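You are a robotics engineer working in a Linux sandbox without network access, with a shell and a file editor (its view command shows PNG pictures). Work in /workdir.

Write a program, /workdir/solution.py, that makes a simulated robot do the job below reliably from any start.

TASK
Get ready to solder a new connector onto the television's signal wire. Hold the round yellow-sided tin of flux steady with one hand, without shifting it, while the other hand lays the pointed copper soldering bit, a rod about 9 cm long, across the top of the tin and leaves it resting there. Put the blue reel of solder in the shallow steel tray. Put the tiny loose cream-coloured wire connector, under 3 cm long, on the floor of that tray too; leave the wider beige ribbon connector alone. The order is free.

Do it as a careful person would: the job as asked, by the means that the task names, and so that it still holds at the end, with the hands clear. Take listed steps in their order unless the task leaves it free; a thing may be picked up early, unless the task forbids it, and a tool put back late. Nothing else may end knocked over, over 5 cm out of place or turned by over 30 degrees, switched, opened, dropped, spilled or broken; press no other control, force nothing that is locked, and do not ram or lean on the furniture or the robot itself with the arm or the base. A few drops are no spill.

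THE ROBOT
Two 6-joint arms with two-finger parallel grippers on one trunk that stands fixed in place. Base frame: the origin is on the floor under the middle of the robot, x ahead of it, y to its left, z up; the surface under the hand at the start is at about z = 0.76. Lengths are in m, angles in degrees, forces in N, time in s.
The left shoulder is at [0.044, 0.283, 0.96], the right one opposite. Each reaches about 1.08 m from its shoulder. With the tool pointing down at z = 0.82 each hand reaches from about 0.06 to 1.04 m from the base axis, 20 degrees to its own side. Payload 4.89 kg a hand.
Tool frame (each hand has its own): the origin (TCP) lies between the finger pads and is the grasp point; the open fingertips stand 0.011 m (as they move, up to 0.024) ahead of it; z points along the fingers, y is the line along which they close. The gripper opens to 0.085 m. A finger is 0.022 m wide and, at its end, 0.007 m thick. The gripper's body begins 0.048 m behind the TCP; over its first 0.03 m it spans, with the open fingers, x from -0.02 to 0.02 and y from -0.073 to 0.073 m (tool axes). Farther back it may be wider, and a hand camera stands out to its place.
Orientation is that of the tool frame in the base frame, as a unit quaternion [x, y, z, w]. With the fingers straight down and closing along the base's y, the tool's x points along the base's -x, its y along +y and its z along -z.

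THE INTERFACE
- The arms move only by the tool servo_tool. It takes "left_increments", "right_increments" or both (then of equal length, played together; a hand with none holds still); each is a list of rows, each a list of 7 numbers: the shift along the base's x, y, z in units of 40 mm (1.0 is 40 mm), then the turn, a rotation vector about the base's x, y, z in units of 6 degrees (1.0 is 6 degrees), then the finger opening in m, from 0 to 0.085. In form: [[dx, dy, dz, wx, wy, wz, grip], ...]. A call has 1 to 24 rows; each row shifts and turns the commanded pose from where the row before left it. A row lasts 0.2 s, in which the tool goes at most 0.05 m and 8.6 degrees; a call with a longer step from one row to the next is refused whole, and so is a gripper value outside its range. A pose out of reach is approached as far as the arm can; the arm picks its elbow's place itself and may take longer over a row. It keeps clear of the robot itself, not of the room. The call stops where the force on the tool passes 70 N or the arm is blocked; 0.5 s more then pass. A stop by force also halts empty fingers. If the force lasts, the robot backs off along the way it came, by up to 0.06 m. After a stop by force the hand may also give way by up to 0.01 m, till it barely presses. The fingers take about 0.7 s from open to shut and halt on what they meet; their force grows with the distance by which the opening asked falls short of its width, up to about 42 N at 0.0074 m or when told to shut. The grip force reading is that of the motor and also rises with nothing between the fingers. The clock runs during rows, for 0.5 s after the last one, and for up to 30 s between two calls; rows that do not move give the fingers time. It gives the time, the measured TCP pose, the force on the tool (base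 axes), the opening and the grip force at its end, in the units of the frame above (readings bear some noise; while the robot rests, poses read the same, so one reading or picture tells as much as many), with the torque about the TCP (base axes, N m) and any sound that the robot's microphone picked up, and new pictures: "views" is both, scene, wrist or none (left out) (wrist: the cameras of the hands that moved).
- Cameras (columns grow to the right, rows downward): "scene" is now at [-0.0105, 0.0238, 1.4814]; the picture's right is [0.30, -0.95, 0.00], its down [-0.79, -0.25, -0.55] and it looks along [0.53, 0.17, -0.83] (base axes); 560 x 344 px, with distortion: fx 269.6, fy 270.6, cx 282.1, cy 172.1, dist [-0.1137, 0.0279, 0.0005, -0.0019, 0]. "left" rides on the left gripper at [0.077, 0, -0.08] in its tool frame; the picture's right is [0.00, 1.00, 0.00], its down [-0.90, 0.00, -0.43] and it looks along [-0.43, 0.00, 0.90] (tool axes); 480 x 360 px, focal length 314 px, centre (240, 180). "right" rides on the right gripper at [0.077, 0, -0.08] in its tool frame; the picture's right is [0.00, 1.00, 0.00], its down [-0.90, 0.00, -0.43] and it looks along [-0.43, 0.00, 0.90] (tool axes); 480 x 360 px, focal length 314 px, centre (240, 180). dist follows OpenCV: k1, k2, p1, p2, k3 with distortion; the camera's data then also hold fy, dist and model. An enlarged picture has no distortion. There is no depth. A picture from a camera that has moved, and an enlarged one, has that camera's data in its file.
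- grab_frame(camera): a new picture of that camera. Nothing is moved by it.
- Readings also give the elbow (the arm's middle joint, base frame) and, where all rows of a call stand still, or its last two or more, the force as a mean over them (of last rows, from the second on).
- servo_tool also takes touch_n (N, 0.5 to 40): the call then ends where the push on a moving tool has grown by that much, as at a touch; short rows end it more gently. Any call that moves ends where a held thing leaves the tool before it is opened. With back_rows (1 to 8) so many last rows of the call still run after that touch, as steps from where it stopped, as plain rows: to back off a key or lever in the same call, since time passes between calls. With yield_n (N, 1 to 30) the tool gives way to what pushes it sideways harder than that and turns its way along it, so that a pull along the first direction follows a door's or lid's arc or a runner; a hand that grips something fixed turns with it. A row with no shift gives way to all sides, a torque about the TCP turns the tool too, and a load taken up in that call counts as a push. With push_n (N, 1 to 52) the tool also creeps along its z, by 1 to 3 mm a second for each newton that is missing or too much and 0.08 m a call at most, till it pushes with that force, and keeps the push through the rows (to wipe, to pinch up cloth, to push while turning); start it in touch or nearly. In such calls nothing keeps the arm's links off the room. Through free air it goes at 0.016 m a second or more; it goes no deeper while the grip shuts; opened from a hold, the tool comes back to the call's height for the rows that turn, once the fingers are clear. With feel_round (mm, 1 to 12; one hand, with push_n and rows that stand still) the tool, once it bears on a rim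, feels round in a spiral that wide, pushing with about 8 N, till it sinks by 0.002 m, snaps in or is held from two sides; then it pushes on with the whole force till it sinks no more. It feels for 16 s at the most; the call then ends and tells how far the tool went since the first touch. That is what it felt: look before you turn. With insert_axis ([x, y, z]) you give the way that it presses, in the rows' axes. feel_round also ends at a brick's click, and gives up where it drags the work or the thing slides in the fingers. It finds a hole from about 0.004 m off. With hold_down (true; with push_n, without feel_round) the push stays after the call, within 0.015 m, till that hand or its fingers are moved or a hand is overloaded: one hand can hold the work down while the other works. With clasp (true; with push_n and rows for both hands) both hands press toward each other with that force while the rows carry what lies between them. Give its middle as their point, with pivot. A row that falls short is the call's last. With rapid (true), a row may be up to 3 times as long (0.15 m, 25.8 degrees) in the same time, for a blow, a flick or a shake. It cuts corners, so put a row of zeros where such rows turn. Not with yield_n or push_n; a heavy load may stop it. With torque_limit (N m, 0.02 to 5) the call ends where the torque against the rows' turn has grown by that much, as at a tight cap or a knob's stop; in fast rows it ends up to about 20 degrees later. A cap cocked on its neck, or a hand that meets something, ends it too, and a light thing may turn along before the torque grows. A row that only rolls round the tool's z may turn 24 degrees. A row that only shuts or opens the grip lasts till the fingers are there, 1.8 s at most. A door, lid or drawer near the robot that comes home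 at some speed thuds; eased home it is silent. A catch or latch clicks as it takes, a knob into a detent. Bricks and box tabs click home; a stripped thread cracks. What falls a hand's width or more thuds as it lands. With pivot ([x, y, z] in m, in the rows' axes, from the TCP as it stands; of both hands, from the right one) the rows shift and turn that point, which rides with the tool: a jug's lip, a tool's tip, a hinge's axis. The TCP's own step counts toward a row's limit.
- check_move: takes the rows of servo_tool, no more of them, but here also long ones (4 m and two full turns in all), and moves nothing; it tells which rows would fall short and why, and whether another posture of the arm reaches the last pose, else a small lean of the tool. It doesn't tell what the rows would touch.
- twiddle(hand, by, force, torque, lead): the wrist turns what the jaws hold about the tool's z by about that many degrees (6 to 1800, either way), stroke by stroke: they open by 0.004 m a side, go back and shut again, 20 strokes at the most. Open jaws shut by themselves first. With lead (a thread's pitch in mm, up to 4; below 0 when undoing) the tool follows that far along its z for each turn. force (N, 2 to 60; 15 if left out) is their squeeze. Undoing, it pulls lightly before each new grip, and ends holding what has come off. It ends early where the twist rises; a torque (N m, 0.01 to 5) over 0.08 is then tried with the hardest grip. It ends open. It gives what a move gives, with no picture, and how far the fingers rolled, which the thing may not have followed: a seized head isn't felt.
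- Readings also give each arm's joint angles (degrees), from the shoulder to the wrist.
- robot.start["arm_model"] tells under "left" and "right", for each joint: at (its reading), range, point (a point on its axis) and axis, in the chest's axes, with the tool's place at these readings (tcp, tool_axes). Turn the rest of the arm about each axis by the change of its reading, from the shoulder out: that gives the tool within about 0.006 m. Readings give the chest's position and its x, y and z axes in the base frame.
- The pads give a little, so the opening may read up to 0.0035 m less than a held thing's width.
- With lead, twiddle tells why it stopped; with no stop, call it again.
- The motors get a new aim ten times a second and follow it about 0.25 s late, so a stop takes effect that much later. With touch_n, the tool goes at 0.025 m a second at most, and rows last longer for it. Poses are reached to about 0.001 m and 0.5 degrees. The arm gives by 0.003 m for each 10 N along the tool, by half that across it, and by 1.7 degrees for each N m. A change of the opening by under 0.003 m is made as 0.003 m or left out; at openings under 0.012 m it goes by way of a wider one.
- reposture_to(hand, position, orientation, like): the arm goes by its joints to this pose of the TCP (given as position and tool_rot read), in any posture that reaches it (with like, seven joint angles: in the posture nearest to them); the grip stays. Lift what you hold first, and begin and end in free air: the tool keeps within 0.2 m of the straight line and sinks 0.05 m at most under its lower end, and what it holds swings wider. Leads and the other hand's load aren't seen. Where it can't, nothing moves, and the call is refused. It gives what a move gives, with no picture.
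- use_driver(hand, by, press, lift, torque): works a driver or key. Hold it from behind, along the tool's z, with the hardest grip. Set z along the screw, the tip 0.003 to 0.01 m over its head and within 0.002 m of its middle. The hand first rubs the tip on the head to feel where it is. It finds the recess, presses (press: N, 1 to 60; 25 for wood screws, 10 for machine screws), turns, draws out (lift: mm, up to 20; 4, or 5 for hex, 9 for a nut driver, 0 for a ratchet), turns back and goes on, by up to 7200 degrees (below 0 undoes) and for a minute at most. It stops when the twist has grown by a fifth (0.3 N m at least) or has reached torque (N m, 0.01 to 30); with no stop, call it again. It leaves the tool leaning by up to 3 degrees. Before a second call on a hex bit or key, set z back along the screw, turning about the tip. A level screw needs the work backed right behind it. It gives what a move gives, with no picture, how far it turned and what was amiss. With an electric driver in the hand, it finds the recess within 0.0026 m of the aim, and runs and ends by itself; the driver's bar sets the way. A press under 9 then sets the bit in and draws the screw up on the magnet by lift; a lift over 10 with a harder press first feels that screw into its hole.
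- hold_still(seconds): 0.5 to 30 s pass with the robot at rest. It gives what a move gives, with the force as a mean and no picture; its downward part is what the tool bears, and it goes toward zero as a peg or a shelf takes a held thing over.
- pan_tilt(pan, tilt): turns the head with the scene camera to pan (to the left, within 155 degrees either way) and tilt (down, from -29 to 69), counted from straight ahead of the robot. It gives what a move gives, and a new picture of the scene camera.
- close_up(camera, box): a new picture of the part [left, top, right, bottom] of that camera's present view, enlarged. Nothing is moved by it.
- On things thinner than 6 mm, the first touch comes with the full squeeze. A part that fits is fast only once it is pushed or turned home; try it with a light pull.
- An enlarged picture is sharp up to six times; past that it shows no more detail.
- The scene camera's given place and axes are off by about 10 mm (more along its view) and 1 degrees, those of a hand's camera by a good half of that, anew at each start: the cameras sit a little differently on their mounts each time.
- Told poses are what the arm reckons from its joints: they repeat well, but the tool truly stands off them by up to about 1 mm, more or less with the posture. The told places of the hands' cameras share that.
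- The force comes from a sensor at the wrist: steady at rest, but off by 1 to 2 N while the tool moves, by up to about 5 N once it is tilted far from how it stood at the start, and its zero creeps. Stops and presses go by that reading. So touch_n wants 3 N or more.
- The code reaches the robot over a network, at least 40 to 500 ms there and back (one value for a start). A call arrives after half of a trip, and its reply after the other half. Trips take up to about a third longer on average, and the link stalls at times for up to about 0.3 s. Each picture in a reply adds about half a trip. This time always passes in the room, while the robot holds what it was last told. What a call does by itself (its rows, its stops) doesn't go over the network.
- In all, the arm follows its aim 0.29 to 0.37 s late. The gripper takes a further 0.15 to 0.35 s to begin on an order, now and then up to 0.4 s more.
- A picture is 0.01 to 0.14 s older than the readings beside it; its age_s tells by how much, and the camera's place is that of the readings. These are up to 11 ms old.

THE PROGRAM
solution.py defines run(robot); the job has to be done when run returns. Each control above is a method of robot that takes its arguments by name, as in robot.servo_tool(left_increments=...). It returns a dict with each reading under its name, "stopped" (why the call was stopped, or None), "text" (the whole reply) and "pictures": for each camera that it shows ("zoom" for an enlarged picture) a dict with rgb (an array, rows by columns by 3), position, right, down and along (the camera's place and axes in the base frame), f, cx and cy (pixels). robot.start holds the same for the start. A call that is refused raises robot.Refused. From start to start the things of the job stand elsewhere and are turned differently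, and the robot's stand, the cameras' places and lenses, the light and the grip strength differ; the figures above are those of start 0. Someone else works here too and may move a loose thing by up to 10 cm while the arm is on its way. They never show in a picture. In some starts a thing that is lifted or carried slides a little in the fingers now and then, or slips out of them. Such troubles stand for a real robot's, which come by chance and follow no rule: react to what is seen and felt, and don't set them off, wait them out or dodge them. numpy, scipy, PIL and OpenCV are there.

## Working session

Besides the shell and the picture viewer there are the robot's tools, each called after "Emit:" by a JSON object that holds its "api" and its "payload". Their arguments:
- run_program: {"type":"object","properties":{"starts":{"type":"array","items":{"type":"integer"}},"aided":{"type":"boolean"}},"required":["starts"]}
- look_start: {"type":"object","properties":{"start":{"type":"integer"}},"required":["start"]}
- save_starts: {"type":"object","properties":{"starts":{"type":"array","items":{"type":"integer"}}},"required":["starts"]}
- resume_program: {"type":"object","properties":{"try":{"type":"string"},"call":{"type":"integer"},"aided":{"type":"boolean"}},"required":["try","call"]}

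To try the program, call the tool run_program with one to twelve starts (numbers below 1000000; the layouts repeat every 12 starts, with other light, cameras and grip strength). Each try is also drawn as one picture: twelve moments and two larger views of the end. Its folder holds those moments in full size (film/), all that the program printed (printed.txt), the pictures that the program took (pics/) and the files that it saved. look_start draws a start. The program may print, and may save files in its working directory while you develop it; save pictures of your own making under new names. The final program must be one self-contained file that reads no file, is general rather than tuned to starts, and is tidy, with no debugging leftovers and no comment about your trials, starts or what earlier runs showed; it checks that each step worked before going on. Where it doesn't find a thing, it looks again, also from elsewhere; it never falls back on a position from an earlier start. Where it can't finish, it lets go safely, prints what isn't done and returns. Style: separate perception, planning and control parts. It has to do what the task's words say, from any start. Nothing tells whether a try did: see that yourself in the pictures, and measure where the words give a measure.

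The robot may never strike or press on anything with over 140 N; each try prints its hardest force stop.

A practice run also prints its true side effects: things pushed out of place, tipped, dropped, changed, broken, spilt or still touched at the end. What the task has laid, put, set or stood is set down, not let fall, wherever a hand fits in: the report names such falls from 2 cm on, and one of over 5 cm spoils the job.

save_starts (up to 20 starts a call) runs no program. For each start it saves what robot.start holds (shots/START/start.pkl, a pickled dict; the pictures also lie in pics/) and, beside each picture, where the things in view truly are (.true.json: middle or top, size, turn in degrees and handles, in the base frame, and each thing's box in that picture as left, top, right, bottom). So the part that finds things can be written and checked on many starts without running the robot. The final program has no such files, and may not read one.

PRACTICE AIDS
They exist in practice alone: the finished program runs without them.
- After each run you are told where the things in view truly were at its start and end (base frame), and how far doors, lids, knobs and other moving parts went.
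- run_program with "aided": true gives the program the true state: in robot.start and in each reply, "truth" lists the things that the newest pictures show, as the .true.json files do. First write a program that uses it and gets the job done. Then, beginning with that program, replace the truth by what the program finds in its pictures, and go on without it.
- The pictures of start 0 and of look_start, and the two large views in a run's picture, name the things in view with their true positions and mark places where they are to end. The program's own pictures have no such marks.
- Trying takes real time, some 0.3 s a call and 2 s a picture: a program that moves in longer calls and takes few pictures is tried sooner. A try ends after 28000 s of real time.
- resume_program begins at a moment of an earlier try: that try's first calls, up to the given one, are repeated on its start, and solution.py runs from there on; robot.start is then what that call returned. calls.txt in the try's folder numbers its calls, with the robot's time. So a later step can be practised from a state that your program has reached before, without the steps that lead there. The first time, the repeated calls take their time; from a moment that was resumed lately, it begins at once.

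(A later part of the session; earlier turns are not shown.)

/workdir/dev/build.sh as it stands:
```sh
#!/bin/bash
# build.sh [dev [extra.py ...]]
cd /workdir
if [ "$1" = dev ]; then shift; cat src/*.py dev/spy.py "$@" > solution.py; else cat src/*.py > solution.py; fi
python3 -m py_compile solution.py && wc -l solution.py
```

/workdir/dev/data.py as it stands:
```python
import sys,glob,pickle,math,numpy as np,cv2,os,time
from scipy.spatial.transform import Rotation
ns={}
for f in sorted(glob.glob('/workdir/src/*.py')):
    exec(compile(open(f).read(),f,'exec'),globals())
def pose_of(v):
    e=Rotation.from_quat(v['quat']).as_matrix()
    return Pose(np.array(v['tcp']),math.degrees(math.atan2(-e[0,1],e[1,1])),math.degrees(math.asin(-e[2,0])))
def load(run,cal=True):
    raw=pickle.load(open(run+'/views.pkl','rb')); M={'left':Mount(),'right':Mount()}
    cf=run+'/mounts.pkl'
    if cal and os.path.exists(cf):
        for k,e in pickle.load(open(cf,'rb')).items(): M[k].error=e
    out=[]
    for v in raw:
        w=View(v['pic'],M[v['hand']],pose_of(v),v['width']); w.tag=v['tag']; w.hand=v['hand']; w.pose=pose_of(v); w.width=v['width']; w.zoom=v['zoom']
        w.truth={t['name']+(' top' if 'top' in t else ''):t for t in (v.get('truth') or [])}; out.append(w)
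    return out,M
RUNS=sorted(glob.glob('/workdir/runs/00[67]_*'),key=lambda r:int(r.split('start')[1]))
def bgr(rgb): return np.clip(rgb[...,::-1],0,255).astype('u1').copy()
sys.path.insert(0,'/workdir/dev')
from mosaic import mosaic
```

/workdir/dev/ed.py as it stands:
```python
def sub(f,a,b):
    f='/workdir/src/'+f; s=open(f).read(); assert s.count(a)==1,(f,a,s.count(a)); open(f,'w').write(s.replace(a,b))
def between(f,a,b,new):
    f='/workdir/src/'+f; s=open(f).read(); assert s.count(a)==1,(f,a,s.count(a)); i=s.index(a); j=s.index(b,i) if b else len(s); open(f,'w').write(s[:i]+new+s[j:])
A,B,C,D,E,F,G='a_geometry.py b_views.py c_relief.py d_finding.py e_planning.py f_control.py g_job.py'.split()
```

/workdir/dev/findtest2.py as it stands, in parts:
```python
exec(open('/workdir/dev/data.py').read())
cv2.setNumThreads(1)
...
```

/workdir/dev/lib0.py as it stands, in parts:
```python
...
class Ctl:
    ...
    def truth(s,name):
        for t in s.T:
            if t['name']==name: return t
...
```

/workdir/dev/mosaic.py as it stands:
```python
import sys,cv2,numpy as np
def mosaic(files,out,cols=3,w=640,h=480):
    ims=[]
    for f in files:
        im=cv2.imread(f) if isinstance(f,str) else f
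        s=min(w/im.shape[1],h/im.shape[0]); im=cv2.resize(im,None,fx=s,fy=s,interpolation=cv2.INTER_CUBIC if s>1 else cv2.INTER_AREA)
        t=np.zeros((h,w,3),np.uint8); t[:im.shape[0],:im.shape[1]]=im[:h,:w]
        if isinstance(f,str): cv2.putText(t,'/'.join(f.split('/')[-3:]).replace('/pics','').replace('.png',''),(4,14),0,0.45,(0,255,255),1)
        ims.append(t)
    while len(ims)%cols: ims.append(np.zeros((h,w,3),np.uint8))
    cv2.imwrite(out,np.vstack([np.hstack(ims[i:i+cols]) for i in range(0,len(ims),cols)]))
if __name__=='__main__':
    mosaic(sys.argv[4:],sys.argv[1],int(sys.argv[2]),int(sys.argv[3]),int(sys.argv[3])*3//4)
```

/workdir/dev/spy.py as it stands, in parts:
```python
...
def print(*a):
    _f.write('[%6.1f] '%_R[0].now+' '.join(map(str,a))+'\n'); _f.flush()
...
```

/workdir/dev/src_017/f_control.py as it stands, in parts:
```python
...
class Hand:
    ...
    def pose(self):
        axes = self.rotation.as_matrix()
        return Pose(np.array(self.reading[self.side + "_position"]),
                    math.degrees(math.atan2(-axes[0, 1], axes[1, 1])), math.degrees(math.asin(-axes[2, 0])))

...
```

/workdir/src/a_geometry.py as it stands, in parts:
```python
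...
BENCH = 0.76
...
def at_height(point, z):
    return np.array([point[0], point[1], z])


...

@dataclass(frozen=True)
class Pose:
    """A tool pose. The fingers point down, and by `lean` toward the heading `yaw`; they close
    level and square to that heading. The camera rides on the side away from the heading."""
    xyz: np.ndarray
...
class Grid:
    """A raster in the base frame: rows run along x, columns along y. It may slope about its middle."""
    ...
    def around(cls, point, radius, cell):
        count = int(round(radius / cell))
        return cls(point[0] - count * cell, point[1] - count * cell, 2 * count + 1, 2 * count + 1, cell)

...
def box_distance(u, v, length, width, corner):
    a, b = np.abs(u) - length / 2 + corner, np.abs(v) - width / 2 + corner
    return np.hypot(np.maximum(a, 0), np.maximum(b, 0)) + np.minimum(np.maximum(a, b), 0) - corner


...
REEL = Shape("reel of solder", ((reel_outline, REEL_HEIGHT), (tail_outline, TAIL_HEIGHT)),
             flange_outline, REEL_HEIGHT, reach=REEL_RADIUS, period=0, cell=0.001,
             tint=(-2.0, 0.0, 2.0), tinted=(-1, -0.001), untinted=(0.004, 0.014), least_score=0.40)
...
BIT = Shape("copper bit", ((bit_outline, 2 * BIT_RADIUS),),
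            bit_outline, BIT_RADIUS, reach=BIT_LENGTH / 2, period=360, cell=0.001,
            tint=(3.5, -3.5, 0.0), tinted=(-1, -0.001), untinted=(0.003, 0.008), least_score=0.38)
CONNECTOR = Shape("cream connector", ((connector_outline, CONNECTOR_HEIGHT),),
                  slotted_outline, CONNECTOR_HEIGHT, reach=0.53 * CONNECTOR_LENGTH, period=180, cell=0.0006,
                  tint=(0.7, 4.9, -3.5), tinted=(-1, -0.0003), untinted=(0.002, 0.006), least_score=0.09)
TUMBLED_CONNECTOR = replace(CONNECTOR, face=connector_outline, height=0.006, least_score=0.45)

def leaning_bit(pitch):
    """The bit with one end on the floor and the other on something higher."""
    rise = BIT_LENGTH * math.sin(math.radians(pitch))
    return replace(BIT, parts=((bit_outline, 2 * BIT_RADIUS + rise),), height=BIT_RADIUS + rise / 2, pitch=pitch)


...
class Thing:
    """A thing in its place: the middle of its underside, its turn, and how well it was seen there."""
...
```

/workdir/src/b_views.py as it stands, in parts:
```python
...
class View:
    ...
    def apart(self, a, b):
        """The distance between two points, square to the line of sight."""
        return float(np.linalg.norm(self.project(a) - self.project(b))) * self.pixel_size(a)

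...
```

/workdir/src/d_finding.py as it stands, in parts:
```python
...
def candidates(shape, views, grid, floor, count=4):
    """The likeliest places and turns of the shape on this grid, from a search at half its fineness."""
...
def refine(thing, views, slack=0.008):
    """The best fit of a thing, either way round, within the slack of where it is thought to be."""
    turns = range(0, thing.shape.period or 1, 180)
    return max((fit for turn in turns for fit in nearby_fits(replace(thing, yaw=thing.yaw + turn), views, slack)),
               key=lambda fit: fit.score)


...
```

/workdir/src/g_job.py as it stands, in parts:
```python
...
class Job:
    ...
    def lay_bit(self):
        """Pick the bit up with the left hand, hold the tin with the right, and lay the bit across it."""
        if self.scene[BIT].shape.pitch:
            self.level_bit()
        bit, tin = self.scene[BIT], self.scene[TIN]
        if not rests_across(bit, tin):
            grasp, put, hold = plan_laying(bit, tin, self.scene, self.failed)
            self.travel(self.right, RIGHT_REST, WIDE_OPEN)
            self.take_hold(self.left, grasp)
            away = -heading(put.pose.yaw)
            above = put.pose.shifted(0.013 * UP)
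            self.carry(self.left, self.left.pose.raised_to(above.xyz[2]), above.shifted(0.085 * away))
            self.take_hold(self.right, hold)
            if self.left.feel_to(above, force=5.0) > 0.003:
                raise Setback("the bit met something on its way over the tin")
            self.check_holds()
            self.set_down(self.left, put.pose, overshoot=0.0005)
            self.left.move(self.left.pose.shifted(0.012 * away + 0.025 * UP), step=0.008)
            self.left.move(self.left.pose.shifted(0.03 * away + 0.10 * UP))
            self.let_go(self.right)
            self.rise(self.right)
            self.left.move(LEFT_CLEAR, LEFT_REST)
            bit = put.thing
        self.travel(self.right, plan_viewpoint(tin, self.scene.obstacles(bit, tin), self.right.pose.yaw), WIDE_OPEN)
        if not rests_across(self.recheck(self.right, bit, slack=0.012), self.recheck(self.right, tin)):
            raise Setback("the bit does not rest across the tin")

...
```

```bash
cd /workdir && cat > dev/toptest.py <<'E'
exec(open('/workdir/dev/data.py').read())
V,M=load('/workdir/runs/017_start2'); lost=V[15].pose.xyz
firsts=(16,35,54,70,86)
def mk(h,L,W,band):
    def face(u,v): return box_distance(np.abs(u)-0.012,v,W,L,0.001)
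    return replace(REEL,face=face,height=h,period=180,tinted=(-1,0.0005),untinted=band,least_score=0.2)
for h,L,W,band in ((0.038,0.018,0.003,(0.008,0.014)),(0.036,0.024,0.003,(0.008,0.014)),(0.034,0.028,0.003,(0.008,0.014)),(0.039,0.020,0.003,(0.006,0.012)),(0.037,0.024,0.004,(0.007,0.012))):
    form=mk(h,L,W,band); print(h,L,W,band)
    for f in firsts:
        views=V[f:f+13]
        fits=sorted([refine(c,views) for c in candidates(form,views,Grid.around(lost,0.07+form.margin,form.cell),BENCH)],key=lambda t:-t.score)
        close=[v for v in V[f+13:f+16]]
        s=refine(fits[0],close); ones=[refine(s,[v],0.015) for v in close]
        print('  ',[(x.foot[:2].round(4).tolist(),round(x.yaw),round(x.score,2)) for x in fits[:2]],'close',s.foot[:2].round(4),round(s.yaw),round(s.score,2),[(round(o.score,2),round(v.apart(o.middle,s.middle)*1000)) for o,v in zip(ones,close)])
E
python3 dev/toptest.py
```

```text
0.038 0.018 0.003 (0.008, 0.014)
   [([0.7581, -0.0738], 165, 0.44), ([0.7777, -0.0886], 150, 0.19)] close [ 0.7582 -0.0732] 165 0.45 [(0.48, 9), (0.43, 0), (0.47, 0)]
   [([0.7584, -0.0732], 168, 0.42), ([0.7315, -0.0638], 163, 0.19)] close [ 0.7583 -0.073 ] 165 0.44 [(0.47, 3), (0.46, 1), (0.41, 1)]
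   [([0.7591, -0.0709], 170, 0.42), ([0.7333, -0.0622], 161, 0.19)] close [ 0.758  -0.0731] 165 0.46 [(0.46, 1), (0.47, 1), (0.46, 0)]
   [([0.7581, -0.0747], 165, 0.44), ([0.7797, -0.0826], 159, 0.2)] close [ 0.7582 -0.0731] 165 0.45 [(0.55, 12), (0.44, 1), (0.44, 0)]
   [([0.7584, -0.0736], 168, 0.43), ([0.7777, -0.0884], 150, 0.2)] close [ 0.7585 -0.0727] 168 0.45 [(0.49, 7), (0.43, 0), (0.46, 0)]
0.036 0.024 0.003 (0.008, 0.014)
   [([0.7584, -0.0753], 165, 0.45), ([0.7803, -0.0821], 159, 0.21)] close [ 0.7587 -0.0746] 165 0.46 [(0.52, 2), (0.44, 4), (0.46, 1)]
   [([0.7594, -0.0724], 170, 0.43), ([0.7347, -0.0676], 168, 0.21)] close [ 0.7598 -0.0717] 170 0.44 [(0.5, 3), (0.45, 2), (0.43, 1)]
   [([0.7594, -0.0723], 170, 0.42), ([0.7347, -0.0686], 170, 0.22)] close [ 0.7584 -0.0748] 165 0.47 [(0.47, 1), (0.48, 1), (0.48, 1)]
   [([0.7591, -0.073], 168, 0.45), ([0.7347, -0.0666], 165, 0.23)] close [ 0.7582 -0.0746] 163 0.46 [(0.57, 2), (0.45, 5), (0.45, 6)]
   [([0.7585, -0.0754], 165, 0.44), ([0.7795, -0.0856], 157, 0.21)] close [ 0.7588 -0.0747] 165 0.46 [(0.52, 2), (0.44, 4), (0.46, 1)]
0.034 0.028 0.003 (0.008, 0.014)
   [([0.7593, -0.0755], 163, 0.43), ([0.7336, -0.0673], 163, 0.22)] close [ 0.7591 -0.0752] 163 0.44 [(0.53, 3), (0.42, 3), (0.45, 2)]
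   [([0.7603, -0.073], 170, 0.41), ([0.7357, -0.0676], 168, 0.22)] close [ 0.761  -0.0718] 170 0.42 [(0.51, 4), (0.42, 2), (0.41, 0)]
   [([0.7605, -0.0716], 172, 0.41), ([0.7357, -0.0676], 170, 0.24)] close [ 0.7593 -0.0755] 168 0.47 [(0.45, 5), (0.47, 2), (0.48, 1)]
   [([0.7595, -0.0731], 168, 0.44), ([0.7354, -0.0676], 168, 0.25)] close [ 0.7598 -0.0713] 168 0.45 [(0.58, 5), (0.44, 1), (0.44, 1)]
   [([0.7597, -0.0741], 168, 0.43), ([0.7337, -0.069], 168, 0.23)] close [ 0.7591 -0.0761] 163 0.44 [(0.54, 4), (0.42, 5), (0.45, 1)]
0.039 0.02 0.003 (0.006, 0.012)
   [([0.7574, -0.0755], 165, 0.45), ([0.7776, -0.0864], 153, 0.19)] close [ 0.7575 -0.0741] 168 0.45 [(0.5, 8), (0.43, 1), (0.47, 0)]
   [([0.7582, -0.0723], 170, 0.43), ([0.7797, -0.0836], 159, 0.18)] close [ 0.7574 -0.0744] 163 0.45 [(0.49, 5), (0.45, 0), (0.42, 6)]
   [([0.7584, -0.0734], 170, 0.43), ([0.7797, -0.0846], 159, 0.17)] close [ 0.7574 -0.0741] 168 0.46 [(0.46, 3), (0.47, 1), (0.47, 1)]
   [([0.7583, -0.0736], 168, 0.45), ([0.7797, -0.082], 161, 0.19)] close [ 0.7583 -0.072 ] 168 0.46 [(0.55, 6), (0.44, 0), (0.44, 2)]
   [([0.7575, -0.0754], 165, 0.44), ([0.7776, -0.0876], 150, 0.2)] close [ 0.7576 -0.0744] 168 0.46 [(0.5, 4), (0.43, 1), (0.46, 1)]
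0.037 0.024 0.004 (0.007, 0.012)
   [([0.7583, -0.0745], 165, 0.42), ([0.7786, -0.0856], 155, 0.19)] close [ 0.7581 -0.0737] 163 0.43 [(0.52, 4), (0.39, 0), (0.41, 1)]
   [([0.7583, -0.0741], 165, 0.4), ([0.7311, -0.0669], 168, 0.2)] close [ 0.7575 -0.0751] 159 0.41 [(0.5, 1), (0.4, 0), (0.37, 6)]
   [([0.7584, -0.0737], 168, 0.39), ([0.7325, -0.0656], 168, 0.19)] close [ 0.7567 -0.0759] 161 0.45 [(0.45, 2), (0.45, 0), (0.48, 0)]
   [([0.7583, -0.0743], 165, 0.42), ([0.7794, -0.0842], 159, 0.2)] close [ 0.7574 -0.0749] 161 0.44 [(0.57, 1), (0.41, 0), (0.41, 2)]
   [([0.758, -0.0746], 165, 0.42), ([0.7786, -0.0856], 157, 0.18)] close [ 0.7579 -0.0744] 163 0.43 [(0.53, 4), (0.38, 1), (0.41, 1)]
```

```bash
cd /workdir && cat > dev/only_bit.py <<'E'
_COUNT.update(reel=0,cream=0,copper=2)
Job.stow_reel=lambda s: None
Job.stow_connector=lambda s: None
E
dev/build.sh dev dev/stress.py dev/only_bit.py
```

```text
1389 solution.py
```

Emit:
{"api": "run_program", "payload": {"starts": [0,4,5,7], "aided": true}}

```text
start 0: the program ran to its end; ended at 330 s after 162 calls; force stops 0; side effects: none; picture: runs/018_start0/film.png
truly, at the start (base frame, m): flux tin middle [0.483, 0.061, 0.769], turned -108.0 degrees; copper soldering bit middle [0.46, 0.168, 0.765], turned -90.0 degrees; solder reel middle [0.69, 0.036, 0.773], turned 171.0 degrees; parts tray top [0.86, -0.17, 0.763], turned -95.0 degrees; cream wire connector middle [0.502, 0.12, 0.763], turned -180.0 degrees; neck board harness middle [0.566, 0.342, 0.874]; anode lead middle [0.683, 0.32, 0.897]; yoke harness middle [0.652, 0.367, 0.867]; TV main board middle [0.647, 0.294, 0.807], turned -57.0 degrees; ribbon connector middle [0.591, 0.179, 0.769], turned -13.0 degrees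; pink high-voltage wire middle [0.597, 0.16, 0.766]; tester switch middle [0.687, -0.135, 0.795], turned to -10.0 degrees (shut -10.0, open 10.0); white signal wire middle [0.562, 0.089, 0.765]; AV line tester middle [0.7, -0.17, 0.777], turned -86.0 degrees; opened television middle [0.644, 0.408, 0.926], turned -57.0 degrees; screw middle [0.589, -0.126, 0.762], turned 130.0 degrees
truly, at the end (base frame, m): flux tin middle [0.481, 0.06, 0.769], turned -109.0 degrees; copper soldering bit middle [0.48, 0.059, 0.782], turned -91.0 degrees; solder reel middle [0.69, 0.036, 0.773], turned 171.0 degrees; parts tray top [0.86, -0.17, 0.763], turned -95.0 degrees; cream wire connector middle [0.52, 0.12, 0.763], turned 174.0 degrees; far socket switch middle [0.505, -0.327, 0.798], turned to -10.0 degrees (shut -10.0, open 10.0); middle socket switch middle [0.467, -0.305, 0.798], turned to -10.0 degrees (shut -10.0, open 10.0); heat sink middle [0.566, -0.276, 0.775], turned -40.0 degrees; red slider middle [0.496, -0.195, 0.774], slid to -0.0 (shut 0.0, open 0.012); black plug adapter middle [0.449, -0.336, 0.812], turned -30.0 degrees; screw middle [0.535, -0.227, 0.762], turned -140.0 degrees; disc capacitor middle [0.562, -0.184, 0.762], turned -70.0 degrees; disc capacitor middle [0.545, -0.173, 0.762], turned -150.0 degrees; black jumper wire middle [0.542, -0.178, 0.761]; slide switch middle [0.498, -0.196, 0.765], turned -4.0 degrees; disc capacitor middle [0.529, -0.179, 0.762], turned 157.0 degrees
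truly, parts that move: tester switch turns from -10 (shut) to 10 (open) degrees: -10 at the start, -10 to -10 on the way, -10 at the end; middle socket switch turns from -10 (shut) to 10 (open) degrees: -10 at the start, -10 to -10 on the way, -10 at the end; near socket switch turns from -10 (shut) to 10 (open) degrees: -10 at the start, -10 to -10 on the way, -10 at the end; red slider slides from 0 (shut) to 12 (open) mm: -0 at the start, -0 to -0 on the way, -0 at the end; black test button slides from 0 (shut) to 1 (open) mm: -0 at the start, -0 to -0 on the way, -0 at the end; sprung battery contact slides from 0 (shut) to 4 (open) mm: -0 at the start, -0 to -0 on the way, -0 at the end; bench drawer slides from 0 (shut) to 330 (open) mm: 216 at the start, 216 to 216 on the way, 216 at the end; number 3 key slides from 0 (shut) to 1 (open) mm: -0 at the start, -0 to -0 on the way, -0 at the end

start 4: the program ran to its end; ended at 416 s after 176 calls; force stops 0; side effects: none; picture: runs/018_start4/film.png
truly, at the start (base frame, m): flux tin middle [0.504, 0.084, 0.769], turned 97.0 degrees; copper soldering bit middle [0.51, 0.168, 0.765], turned -90.0 degrees; solder reel middle [0.729, 0.024, 0.773], turned -154.0 degrees; parts tray top [0.91, -0.17, 0.763], turned -95.0 degrees; cream wire connector middle [0.579, 0.011, 0.763], turned -110.0 degrees; anode lead middle [0.733, 0.32, 0.897]; neck board harness middle [0.616, 0.342, 0.874]; red slider middle [0.546, -0.195, 0.774], slid to -0.0 (shut 0.0, open 0.012); slide switch middle [0.548, -0.196, 0.765], turned -4.0 degrees; disc capacitor middle [0.579, -0.179, 0.762], turned 157.0 degrees; disc capacitor middle [0.595, -0.173, 0.762], turned -150.0 degrees; disc capacitor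 middle [0.578, -0.166, 0.762], turned 180.0 degrees; black jumper wire middle [0.592, -0.178, 0.761]; disc capacitor middle [0.612, -0.184, 0.762], turned -70.0 degrees; screw middle [0.57, -0.153, 0.762], turned 131.0 degrees; yoke harness middle [0.702, 0.367, 0.867]
truly, at the end (base frame, m): flux tin middle [0.506, 0.083, 0.769], turned 97.0 degrees; copper soldering bit middle [0.505, 0.085, 0.782], turned -90.0 degrees; solder reel middle [0.729, 0.024, 0.773], turned -154.0 degrees; parts tray top [0.91, -0.17, 0.763], turned -95.0 degrees; cream wire connector middle [0.579, 0.011, 0.763], turned -110.0 degrees; black plug adapter middle [0.499, -0.336, 0.812], turned -30.0 degrees; middle socket switch middle [0.517, -0.305, 0.798], turned to -10.0 degrees (shut -10.0, open 10.0); orange iron plug middle [0.466, -0.31, 0.808], turned -30.0 degrees; near socket switch middle [0.481, -0.284, 0.798], turned to -10.0 degrees (shut -10.0, open 10.0); far socket switch middle [0.555, -0.327, 0.798], turned to -10.0 degrees (shut -10.0, open 10.0); red slider middle [0.546, -0.195, 0.774], slid to -0.0 (shut 0.0, open 0.012); soldering iron middle [0.55, -0.279, 0.773], turned -33.0 degrees; slide switch middle [0.548, -0.196, 0.765], turned -4.0 degrees; silver capacitor middle [0.511, -0.221, 0.767], turned -60.0 degrees; screw middle [0.554, -0.227, 0.762], turned 150.0 degrees; heat sink middle [0.616, -0.276, 0.775], turned -40.0 degrees
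truly, parts that move: red slider slides from 0 (shut) to 12 (open) mm: -0 at the start, -0 to -0 on the way, -0 at the end; middle socket switch turns from -10 (shut) to 10 (open) degrees: -10 at the start, -10 to -10 on the way, -10 at the end; near socket switch turns from -10 (shut) to 10 (open) degrees: -10 at the start, -10 to -10 on the way, -10 at the end; far socket switch turns from -10 (shut) to 10 (open) degrees: -10 at the start, -10 to -10 on the way, -10 at the end; number 3 key slides from 0 (shut) to 1 (open) mm: -0 at the start, -0 to -0 on the way, -0 at the end; black test button slides from 0 (shut) to 1 (open) mm: -0 at the start, -0 to -0 on the way, -0 at the end; tester switch turns from -10 (shut) to 10 (open) degrees: -10 at the start, -10 to -10 on the way, -10 at the end; sprung battery contact slides from 0 (shut) to 4 (open) mm: -0 at the start, -0 to -0 on the way, -0 at the end

start 5: the program ran to its end; ended at 331 s after 176 calls; force stops 0; side effects: none; picture: runs/018_start5/film.png
truly, at the start (base frame, m): flux tin middle [0.534, 0.058, 0.769], turned -128.0 degrees; copper soldering bit middle [0.51, 0.168, 0.765], turned -90.0 degrees; solder reel middle [0.74, 0.034, 0.773], turned 176.0 degrees; parts tray top [0.91, -0.17, 0.763], turned -95.0 degrees; cream wire connector middle [0.649, 0.018, 0.763], turned -37.0 degrees; neck board harness middle [0.616, 0.342, 0.874]; yoke harness middle [0.702, 0.367, 0.867]; anode lead middle [0.733, 0.32, 0.897]; TV main board middle [0.697, 0.294, 0.807], turned -57.0 degrees; ribbon connector middle [0.641, 0.179, 0.769], turned -13.0 degrees; tester switch middle [0.737, -0.135, 0.795], turned to -10.0 degrees (shut -10.0, open 10.0); pink high-voltage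 wire middle [0.647, 0.16, 0.766]; disc capacitor middle [0.612, -0.184, 0.762], turned -70.0 degrees; red slider middle [0.546, -0.195, 0.774], slid to -0.0 (shut 0.0, open 0.012); disc capacitor middle [0.595, -0.173, 0.762], turned -150.0 degrees; screw middle [0.606, -0.145, 0.762], turned 100.0 degrees
truly, at the end (base frame, m): flux tin middle [0.538, 0.058, 0.769], turned -128.0 degrees; copper soldering bit middle [0.538, 0.058, 0.782], turned -89.0 degrees; solder reel middle [0.74, 0.034, 0.773], turned 176.0 degrees; parts tray top [0.91, -0.17, 0.763], turned -95.0 degrees; cream wire connector middle [0.649, 0.018, 0.763], turned -37.0 degrees; black plug adapter middle [0.499, -0.336, 0.812], turned -30.0 degrees; middle socket switch middle [0.517, -0.305, 0.798], turned to -10.0 degrees (shut -10.0, open 10.0); orange iron plug middle [0.466, -0.31, 0.808], turned -30.0 degrees; near socket switch middle [0.481, -0.284, 0.798], turned to -10.0 degrees (shut -10.0, open 10.0); far socket switch middle [0.555, -0.327, 0.798], turned to -10.0 degrees (shut -10.0, open 10.0); red slider middle [0.546, -0.195, 0.774], slid to -0.0 (shut 0.0, open 0.012); soldering iron middle [0.55, -0.279, 0.773], turned -33.0 degrees; slide switch middle [0.548, -0.196, 0.765], turned -4.0 degrees; silver capacitor middle [0.511, -0.221, 0.767], turned -60.0 degrees; screw middle [0.554, -0.227, 0.762], turned 150.0 degrees; heat sink middle [0.616, -0.276, 0.775], turned -40.0 degrees
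truly, parts that move: tester switch turns from -10 (shut) to 10 (open) degrees: -10 at the start, -10 to -10 on the way, -10 at the end; red slider slides from 0 (shut) to 12 (open) mm: -0 at the start, -0 to -0 on the way, -0 at the end; far socket switch turns from -10 (shut) to 10 (open) degrees: -10 at the start, -10 to -10 on the way, -10 at the end; number 3 key slides from 0 (shut) to 1 (open) mm: -0 at the start, -0 to -0 on the way, -0 at the end; black test button slides from 0 (shut) to 1 (open) mm: -0 at the start, -0 to -0 on the way, -0 at the end; sprung battery contact slides from 0 (shut) to 4 (open) mm: -0 at the start, -0 to -0 on the way, -0 at the end; bench drawer slides from 0 (shut) to 330 (open) mm: 216 at the start, 216 to 216 on the way, 216 at the end; red power key slides from 0 (shut) to 1 (open) mm: -0 at the start, -0 to -0 on the way, -0 at the end

start 7: the program ran to its end; ended at 318 s after 162 calls; force stops 0; side effects: none; picture: runs/018_start7/film.png
truly, at the start (base frame, m): flux tin middle [0.53, 0.11, 0.77], turned 53.0 degrees; copper soldering bit middle [0.51, 0.218, 0.765], turned -90.0 degrees; solder reel middle [0.757, 0.076, 0.773], turned 2.0 degrees; parts tray top [0.91, -0.12, 0.763], turned -95.0 degrees; cream wire connector middle [0.622, 0.093, 0.763], turned -173.0 degrees; neck board harness middle [0.616, 0.392, 0.874]; far socket switch middle [0.555, -0.277, 0.798], turned to -10.0 degrees (shut -10.0, open 10.0); heat sink middle [0.616, -0.226, 0.775], turned -40.0 degrees; black plug adapter middle [0.499, -0.286, 0.812], turned -30.0 degrees; screw middle [0.585, -0.177, 0.762], turned -140.0 degrees; anode lead middle [0.733, 0.37, 0.897]; soldering iron middle [0.55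, -0.229, 0.773], turned -33.0 degrees; red slider middle [0.546, -0.145, 0.774], slid to -0.0 (shut 0.0, open 0.012); screw middle [0.554, -0.177, 0.762], turned 150.0 degrees; disc capacitor middle [0.612, -0.134, 0.762], turned -70.0 degrees; orange iron plug middle [0.466, -0.26, 0.808], turned -30.0 degrees
truly, at the end (base frame, m): flux tin middle [0.526, 0.11, 0.77], turned 53.0 degrees; copper soldering bit middle [0.528, 0.109, 0.782], turned -90.0 degrees; solder reel middle [0.757, 0.076, 0.773], turned 2.0 degrees; parts tray top [0.91, -0.12, 0.763], turned -95.0 degrees; black plug adapter middle [0.499, -0.286, 0.812], turned -30.0 degrees; orange iron plug middle [0.466, -0.26, 0.808], turned -30.0 degrees; middle socket switch middle [0.517, -0.255, 0.798], turned to -10.0 degrees (shut -10.0, open 10.0); far socket switch middle [0.555, -0.277, 0.798], turned to -10.0 degrees (shut -10.0, open 10.0); near socket switch middle [0.481, -0.234, 0.798], turned to -10.0 degrees (shut -10.0, open 10.0); soldering iron middle [0.55, -0.229, 0.773], turned -33.0 degrees; extension board middle [0.507, -0.272, 0.778], turned -30.0 degrees; heat sink middle [0.616, -0.226, 0.775], turned -40.0 degrees; red slider middle [0.546, -0.145, 0.774], slid to -0.0 (shut 0.0, open 0.012); screw middle [0.554, -0.177, 0.762], turned 150.0 degrees; silver capacitor middle [0.511, -0.171, 0.767], turned -60.0 degrees; slide switch middle [0.548, -0.146, 0.765], turned -4.0 degrees
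truly, parts that move: far socket switch turns from -10 (shut) to 10 (open) degrees: -10 at the start, -10 to -10 on the way, -10 at the end; red slider slides from 0 (shut) to 12 (open) mm: -0 at the start, -0 to -0 on the way, -0 at the end; bench drawer slides from 0 (shut) to 330 (open) mm: 216 at the start, 216 to 216 on the way, 216 at the end; near socket switch turns from -10 (shut) to 10 (open) degrees: -10 at the start, -10 to -10 on the way, -10 at the end; tester switch turns from -10 (shut) to 10 (open) degrees: -10 at the start, -10 to -10 on the way, -10 at the end; black test button slides from 0 (shut) to 1 (open) mm: -0 at the start, -0 to -0 on the way, -0 at the end; sprung battery contact slides from 0 (shut) to 4 (open) mm: -0 at the start, -0 to -0 on the way, -0 at the end; middle socket switch turns from -10 (shut) to 10 (open) degrees: -10 at the start, -10 to -10 on the way, -10 at the end
```

```bash
cd /workdir && for s in 0 4 5 7; do echo == $s; grep -e DROPPED -e 'copper' -e levell -e Setback -e grip -e 'set down' -e 'recheck tin' runs/018_start$s/log.txt | cut -c1-200 | sed 's/xyz=array//g; s/np.float64//g; s/.size.*yaw/ yaw/' | tail -n +5 | head -42; done
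```

```text
== 0
[  83.5]   recheck tin of flux 15 [-0.3 -1.5  0. ] 0.0 0.61
[  85.3]   recheck tin of flux 16 [-0.3 -5.6  0. ] 0.0 0.59
[  91.7]   grip right 0.05 -> 0.0552 20.9
[  94.4] DROPPED copper row 4 tcp [0.483 0.153 0.817] [{'centre': [0.484, 0.133, 0.772],  yaw': -91.0, 'tilt': 10, 'foot_top_z': [0.759, 0.785]}]
[  94.4] Setback: test drop.
[  95.7]   grip left 0.0174 -> 0.0165 0.1
[  98.7]   grip right 0.07 -> 0.0703 0.0
[ 141.5]   suspect copper bit [0.4832 0.135  0.76  ] -93 0.62 13 ok
[ 176.7]   recheck copper bit 31 [1.1 2.5 0. ] 0.0 0.7
[ 178.3]   recheck copper bit 32 [1.2 4.7 0. ] 0.0 0.68
[ 184.8]   grip left 0.0 -> 0.0101 41.7
[ 189.7]   recheck tin of flux 33 [ 0. -1.  0.] 0.0 0.63
[ 191.2]   recheck tin of flux 34 [-0.2 -1.5  0. ] 0.0 0.6
[ 196.9]   grip right 0.05 -> 0.0552 24.3
[ 200.2] DROPPED copper row 7 tcp [0.482 0.141 0.817] [{'centre': [0.495, 0.115, 0.773],  yaw': -75.0, 'tilt': 97, 'foot_top_z': [0.758, 0.787]}]
[ 200.2] Setback: test drop.
[ 201.4]   grip left 0.0174 -> 0.0165 0.1
[ 204.7]   grip right 0.07 -> 0.0703 0.0
[ 247.5]   suspect copper bit [0.4938 0.1153 0.76  ] -71 0.61 13 ok
[ 282.8]   recheck copper bit 49 [0.  2.8 0. ] -0.9 0.67
[ 284.4]   recheck copper bit 50 [-0.8  6.1  0. ] -0.9 0.66
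[ 290.5]   grip left 0.0 -> 0.0101 42.0
[ 295.7]   recheck tin of flux 51 [ 0.  -1.2  0. ] 0.0 0.63
[ 297.2]   recheck tin of flux 52 [ 0.  -5.2  0. ] 0.0 0.58
[ 303.8]   grip right 0.05 -> 0.0552 19.8
[ 312.3]   grip left 0.0174 -> 0.0176 0.1
[ 312.3]   set down, above plan 0.0005
[ 316.9]   grip right 0.07 -> 0.0703 0.0
[ 325.9]   recheck copper bit 53 [-0.7  2.5  0. ] -0.9 0.61
[ 325.9]   recheck tin of flux 54 [-0.1 -1.1  0. ] 0.0 0.46
== 4
[  98.5]   recheck tin of flux 15 [ 0.6 -1.1  0. ] 0.0 0.66
[ 100.7]   recheck tin of flux 16 [ 1.3 -1.4  0. ] 0.0 0.66
[ 107.8]   grip right 0.05 -> 0.0548 25.3
[ 111.8] DROPPED copper row 9 tcp [0.504 0.156 0.818] [{'centre': [0.5, 0.141, 0.765],  yaw': -116.0, 'tilt': 60, 'foot_top_z': [0.758, 0.772]}]
[ 111.8] Setback: test drop.
[ 114.0]   grip left 0.0174 -> 0.0168 0.2
[ 118.0]   grip right 0.07 -> 0.0708 0.0
[ 174.0]   suspect copper bit [0.4995 0.1411 0.76  ] -117 0.58 13 ok
[ 210.8]   recheck copper bit 31 [0.1 1.6 0. ] 0.9 0.69
[ 213.2]   recheck copper bit 32 [0.1 1.8 0. ] 0.9 0.69
[ 220.7]   grip left 0.0 -> 0.01 38.5
[ 226.6]   recheck tin of flux 33 [ 0.8 -0.4  0. ] 0.0 0.66
[ 229.0]   recheck tin of flux 34 [ 1.5 -1.1  0. ] 0.0 0.66
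[ 236.1]   grip right 0.05 -> 0.0544 22.0
[ 240.2] DROPPED copper row 10 tcp [0.505 0.152 0.816] [{'centre': [0.511, 0.126, 0.777],  yaw': -102.0, 'tilt': 64, 'foot_top_z': [0.757, 0.797]}]
[ 240.2] Setback: test drop.
[ 242.2]   grip left 0.0174 -> 0.0164 0.1
[ 246.0]   grip right 0.07 -> 0.0708 0.0
[ 299.5]   suspect copper bit@10 [0.5118 0.1268 0.76  ] -101 0.39 13 ok
[ 299.5]   levelling Pose(([0.5180183 , 0.15811607, 0.79057778]), yaw=(-101.21830316951184), lean=30.0) to [0.486 0.152 0.76 ] Pose(([0.49181235, 0.18019172, 0.78752766]), 
[ 335.8]   recheck copper bit 49 [-1.9 -0.6  0. ] -1.8 0.6
[ 338.3]   recheck copper bit 50 [-1.9  0.9  0. ] -1.8 0.59
[ 345.6]   grip left 0.0 -> 0.0092 38.9
[ 352.6]   grip left 0.0174 -> 0.018 0.0
[ 352.6]   set down, above plan 0.0005
[ 359.9]   recheck copper bit 51 [3.  1.5 0. ] 0.0 0.72
[ 362.3]   recheck copper bit 52 [3.7 3.  0. ] 0.0 0.7
[ 369.6]   grip left 0.0 -> 0.01 38.3
[ 375.2]   recheck tin of flux 53 [ 0.3 -2.6  0. ] 0.0 0.66
[ 377.5]   recheck tin of flux 54 [ 1.1 -2.4  0. ] 0.0 0.66
[ 384.7]   grip right 0.05 -> 0.0548 25.7
[ 393.8]   grip left 0.0174 -> 0.0176 0.0
[ 393.8]   set down, above plan -0.0001
[ 399.0]   grip right 0.07 -> 0.0708 0.0
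[ 409.8]   recheck copper bit 55 [-0.   2.2  0. ] 0.0 0.45
[ 409.8]   recheck tin of flux 56 [ 0.5 -2.2  0. ] 0.0 0.49
== 5
[  79.3]   recheck tin of flux 15 [ 0.2 -0.9  0. ] 0.0 0.66
[  80.6]   recheck tin of flux 16 [-0.3 -1.5  0. ] 0.0 0.65
[  86.5]   grip right 0.05 -> 0.0539 11.5
[  89.7] DROPPED copper row 7 tcp [0.534 0.138 0.818] [{'centre': [0.535, 0.117, 0.775],  yaw': -91.0, 'tilt': 14, 'foot_top_z': [0.759, 0.79]}]
[  89.7] Setback: test drop.
[  90.7]   grip left 0.0174 -> 0.0161 0.0
[  93.6]   grip right 0.07 -> 0.0704 0.0
[ 133.0]   suspect copper bit@10 [0.5352 0.1174 0.76  ] -90 0.54 13 ok
[ 133.0]   levelling Pose(([0.53550667, 0.14935209, 0.79057778]), yaw=(-90.4753445108089), lean=30.0) to [0.545 0.147 0.76 ] Pose(([0.54572663, 0.17582375, 0.78752766]), ya
[ 168.1]   recheck copper bit 31 [-1.  -0.5  0. ] -0.9 0.63
[ 169.6]   recheck copper bit 32 [-1.   0.8  0. ] -0.9 0.62
[ 175.3]   grip left 0.0 -> 0.0099 23.9
[ 181.2]   grip left 0.0174 -> 0.018 0.1
[ 181.2]   set down, above plan -0.0000
[ 187.1]   recheck copper bit 33 [0.5 0.7 0. ] 0.0 0.72
[ 188.6]   recheck copper bit 34 [0.5 2.2 0. ] 0.0 0.7
[ 194.3]   grip left 0.0 -> 0.0099 24.2
[ 199.0]   recheck tin of flux 35 [ 0.2 -0.6  0. ] 0.0 0.65
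[ 200.2]   recheck tin of flux 36 [-0.1 -1.5  0. ] 0.0 0.65
[ 206.2]   grip right 0.05 -> 0.0539 12.2
[ 208.8] DROPPED copper row 7 tcp [0.535 0.137 0.817] [{'centre': [0.577, 0.125, 0.765],  yaw': -73.0, 'tilt': 179, 'foot_top_z': [0.759, 0.771]}]
[ 208.8] Setback: test drop.
[ 209.8]   grip left 0.0174 -> 0.0161 0.1
[ 212.6]   grip right 0.07 -> 0.0704 0.2
[ 251.9]   suspect copper bit [0.5773 0.1246 0.76  ] -73 0.62 13 ok
[ 287.1]   recheck copper bit 51 [-0.8  1.1  0. ] -0.9 0.69
[ 288.5]   recheck copper bit 52 [-0.9  2.2  0. ] -0.9 0.68
[ 294.0]   grip left 0.0 -> 0.0099 23.1
[ 299.1]   recheck tin of flux 53 [ 0.2 -1.   0. ] 0.0 0.65
[ 300.4]   recheck tin of flux 54 [ 0.1 -1.5  0. ] 0.0 0.66
[ 306.3]   grip right 0.05 -> 0.0539 11.9
[ 314.8]   grip left 0.0174 -> 0.0167 0.0
[ 314.8]   set down, above plan 0.0001
[ 318.9]   grip right 0.07 -> 0.0704 0.0
[ 327.6]   recheck copper bit 55 [3.  2.2 0. ] 0.9 0.62
[ 327.6]   recheck tin of flux 56 [ 2.6 -1.3  0. ] 0.0 0.49
== 7
[  81.1]   recheck tin of flux 15 [-0.5  1.1  0. ] 0.0 0.62
[  82.5]   recheck tin of flux 16 [-1.5  1.5  0. ] 0.0 0.62
[  87.9]   grip right 0.05 -> 0.0539 9.6
[  90.5] DROPPED copper row 4 tcp [0.53  0.202 0.817] [{'centre': [0.519, 0.184, 0.765],  yaw': -94.0, 'tilt': 180, 'foot_top_z': [0.76, 0.77]}]
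[  90.5] Setback: test drop.
[  91.6]   grip left 0.0174 -> 0.0159 0.1
[  94.5]   grip right 0.07 -> 0.0705 0.1
[ 135.3]   suspect copper bit [0.5182 0.1848 0.76  ] -94 0.63 13 ok
[ 170.1]   recheck copper bit 31 [1.  2.2 0. ] 0.9 0.7
[ 171.7]   recheck copper bit 32 [1.2 3.6 0. ] 0.9 0.69
[ 177.4]   grip left 0.0 -> 0.0099 25.0
[ 182.1]   recheck tin of flux 33 [-0.7  1.   0. ] 0.0 0.63
[ 183.5]   recheck tin of flux 34 [-0.8  0.5  0. ] 0.0 0.6
[ 189.2]   grip right 0.05 -> 0.0539 9.6
[ 192.6] DROPPED copper row 8 tcp [0.529 0.187 0.818] [{'centre': [0.536, 0.158, 0.775],  yaw': -68.0, 'tilt': 159, 'foot_top_z': [0.758, 0.792]}]
[ 192.6] Setback: test drop.
[ 193.7]   grip left 0.0174 -> 0.0168 0.0
[ 196.8]   grip right 0.07 -> 0.0705 0.0
[ 237.4]   suspect copper bit [0.5548 0.1679 0.76  ] -62 0.62 13 ok
[ 272.4]   recheck copper bit 49 [ 0.  -0.7  0. ] 0.0 0.69
[ 273.9]   recheck copper bit 50 [-1.9  2.9  0. ] 0.0 0.67
[ 279.6]   grip left 0.0 -> 0.0099 24.9
[ 285.1]   recheck tin of flux 51 [-0.9  0.6  0. ] 0.0 0.63
[ 286.4]   recheck tin of flux 52 [-0.8  1.5  0. ] 0.0 0.6
[ 292.5]   grip right 0.05 -> 0.0539 10.4
[ 300.5]   grip left 0.0174 -> 0.018 0.1
[ 300.5]   set down, above plan -0.0005
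[ 304.8]   grip right 0.07 -> 0.0705 0.0
[ 313.8]   recheck copper bit 53 [-0.7  3.   0. ] -0.9 0.57
[ 313.8]   recheck tin of flux 54 [-2.  -0.2  0. ] 0.0 0.47
```

```bash
cd /workdir && cat > dev/leantest.py <<'E'
exec(open('/workdir/dev/data.py').read())
for r,f in (('017_start0',57),('017_start4',60),('017_start5',60),('018_start4',36),('018_start5',18)):
    V,M=load('/workdir/runs/'+r); views=V[f:f+13]
    tr=[x for v in views for n,x in v.truth.items() if 'copper' in n][0]
    t=np.array(tr['centre']); out=[]
    for p in (0,6,8,10,12,14,16,18,20):
        form=leaning_bit(p); s=refine(Thing(form,at_height(t,BENCH),tr['yaw']),views)
        c=max((refine(c,views) for c in candidates(form,views,Grid.around(t,0.1,0.001),BENCH)),key=lambda x:x.score)
        out.append('%d:%.2f/%.2f'%(p,s.score,c.score))
    print(r,t,tr['yaw'],tr['foot_top_z'],' '.join(out))
E
python3 dev/leantest.py
```

```text
017_start0 [0.488 0.109 0.776] -87.0 [0.757, 0.796] 0:0.42/0.42 6:0.50/0.50 8:0.52/0.51 10:0.53/0.53 12:0.54/0.54 14:0.55/0.56 16:0.55/0.54 18:0.54/0.52 20:0.51/0.49
017_start4 [0.504 0.131 0.776] -87.0 [0.759, 0.792] 0:0.34/0.34 6:0.42/0.42 8:0.45/0.44 10:0.46/0.47 12:0.47/0.47 14:0.46/0.45 16:0.43/0.43 18:0.41/0.39 20:0.37/0.36
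017_start5 [0.534 0.1   0.778] -87.0 [0.759, 0.796] 0:0.31/0.33 6:0.40/0.41 8:0.43/0.43 10:0.45/0.44 12:0.46/0.43 14:0.47/0.41 16:0.47/0.39 18:0.45/0.36 20:0.42/0.31
018_start4 [0.511 0.128 0.776] -103.0 [0.757, 0.796] 0:0.23/0.23 6:0.33/0.34 8:0.36/0.37 10:0.39/0.39 12:0.41/0.40 14:0.41/0.30 16:0.38/0.27 18:0.34/0.23 20:0.30/0.20
018_start5 [0.534 0.118 0.775] -92.0 [0.759, 0.79] 0:0.36/0.38 6:0.49/0.50 8:0.53/0.49 10:0.54/0.55 12:0.55/0.44 14:0.53/0.37 16:0.48/0.31 18:0.43/0.26 20:0.38/0.21
```

```bash
cd /workdir && cat > /tmp/e.py <<'E'
exec(open('/workdir/dev/ed.py').read())
between(A,'''

def leaning_bit(pitch):''','''

@dataclass(frozen=True)
class Thing:''','''LEANING_BIT = replace(BIT, parts=((bit_outline, 0.036),), height=0.015, least_score=0.34, pitch=12.0)
FALLEN_FORMS = {CONNECTOR: (TUMBLED_CONNECTOR,), BIT: (LEANING_BIT,)}
''')
sub(G,"        if self.scene[BIT].shape.pitch:\n","        if self.scene[BIT].shape is LEANING_BIT:\n")
E
python3 /tmp/e.py && sed -n '/^CONNECTOR = /,/^class Thing/p' src/a_geometry.py && dev/build.sh dev
```

```text
CONNECTOR = Shape("cream connector", ((connector_outline, CONNECTOR_HEIGHT),),
                  slotted_outline, CONNECTOR_HEIGHT, reach=0.53 * CONNECTOR_LENGTH, period=180, cell=0.0006,
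                  tint=(0.7, 4.9, -3.5), tinted=(-1, -0.0003), untinted=(0.002, 0.006), least_score=0.09)
TUMBLED_CONNECTOR = replace(CONNECTOR, face=connector_outline, height=0.006, least_score=0.45)
LEANING_BIT = replace(BIT, parts=((bit_outline, 0.036),), height=0.015, least_score=0.34, pitch=12.0)
FALLEN_FORMS = {CONNECTOR: (TUMBLED_CONNECTOR,), BIT: (LEANING_BIT,)}


@dataclass(frozen=True)
class Thing:
1344 solution.py
```

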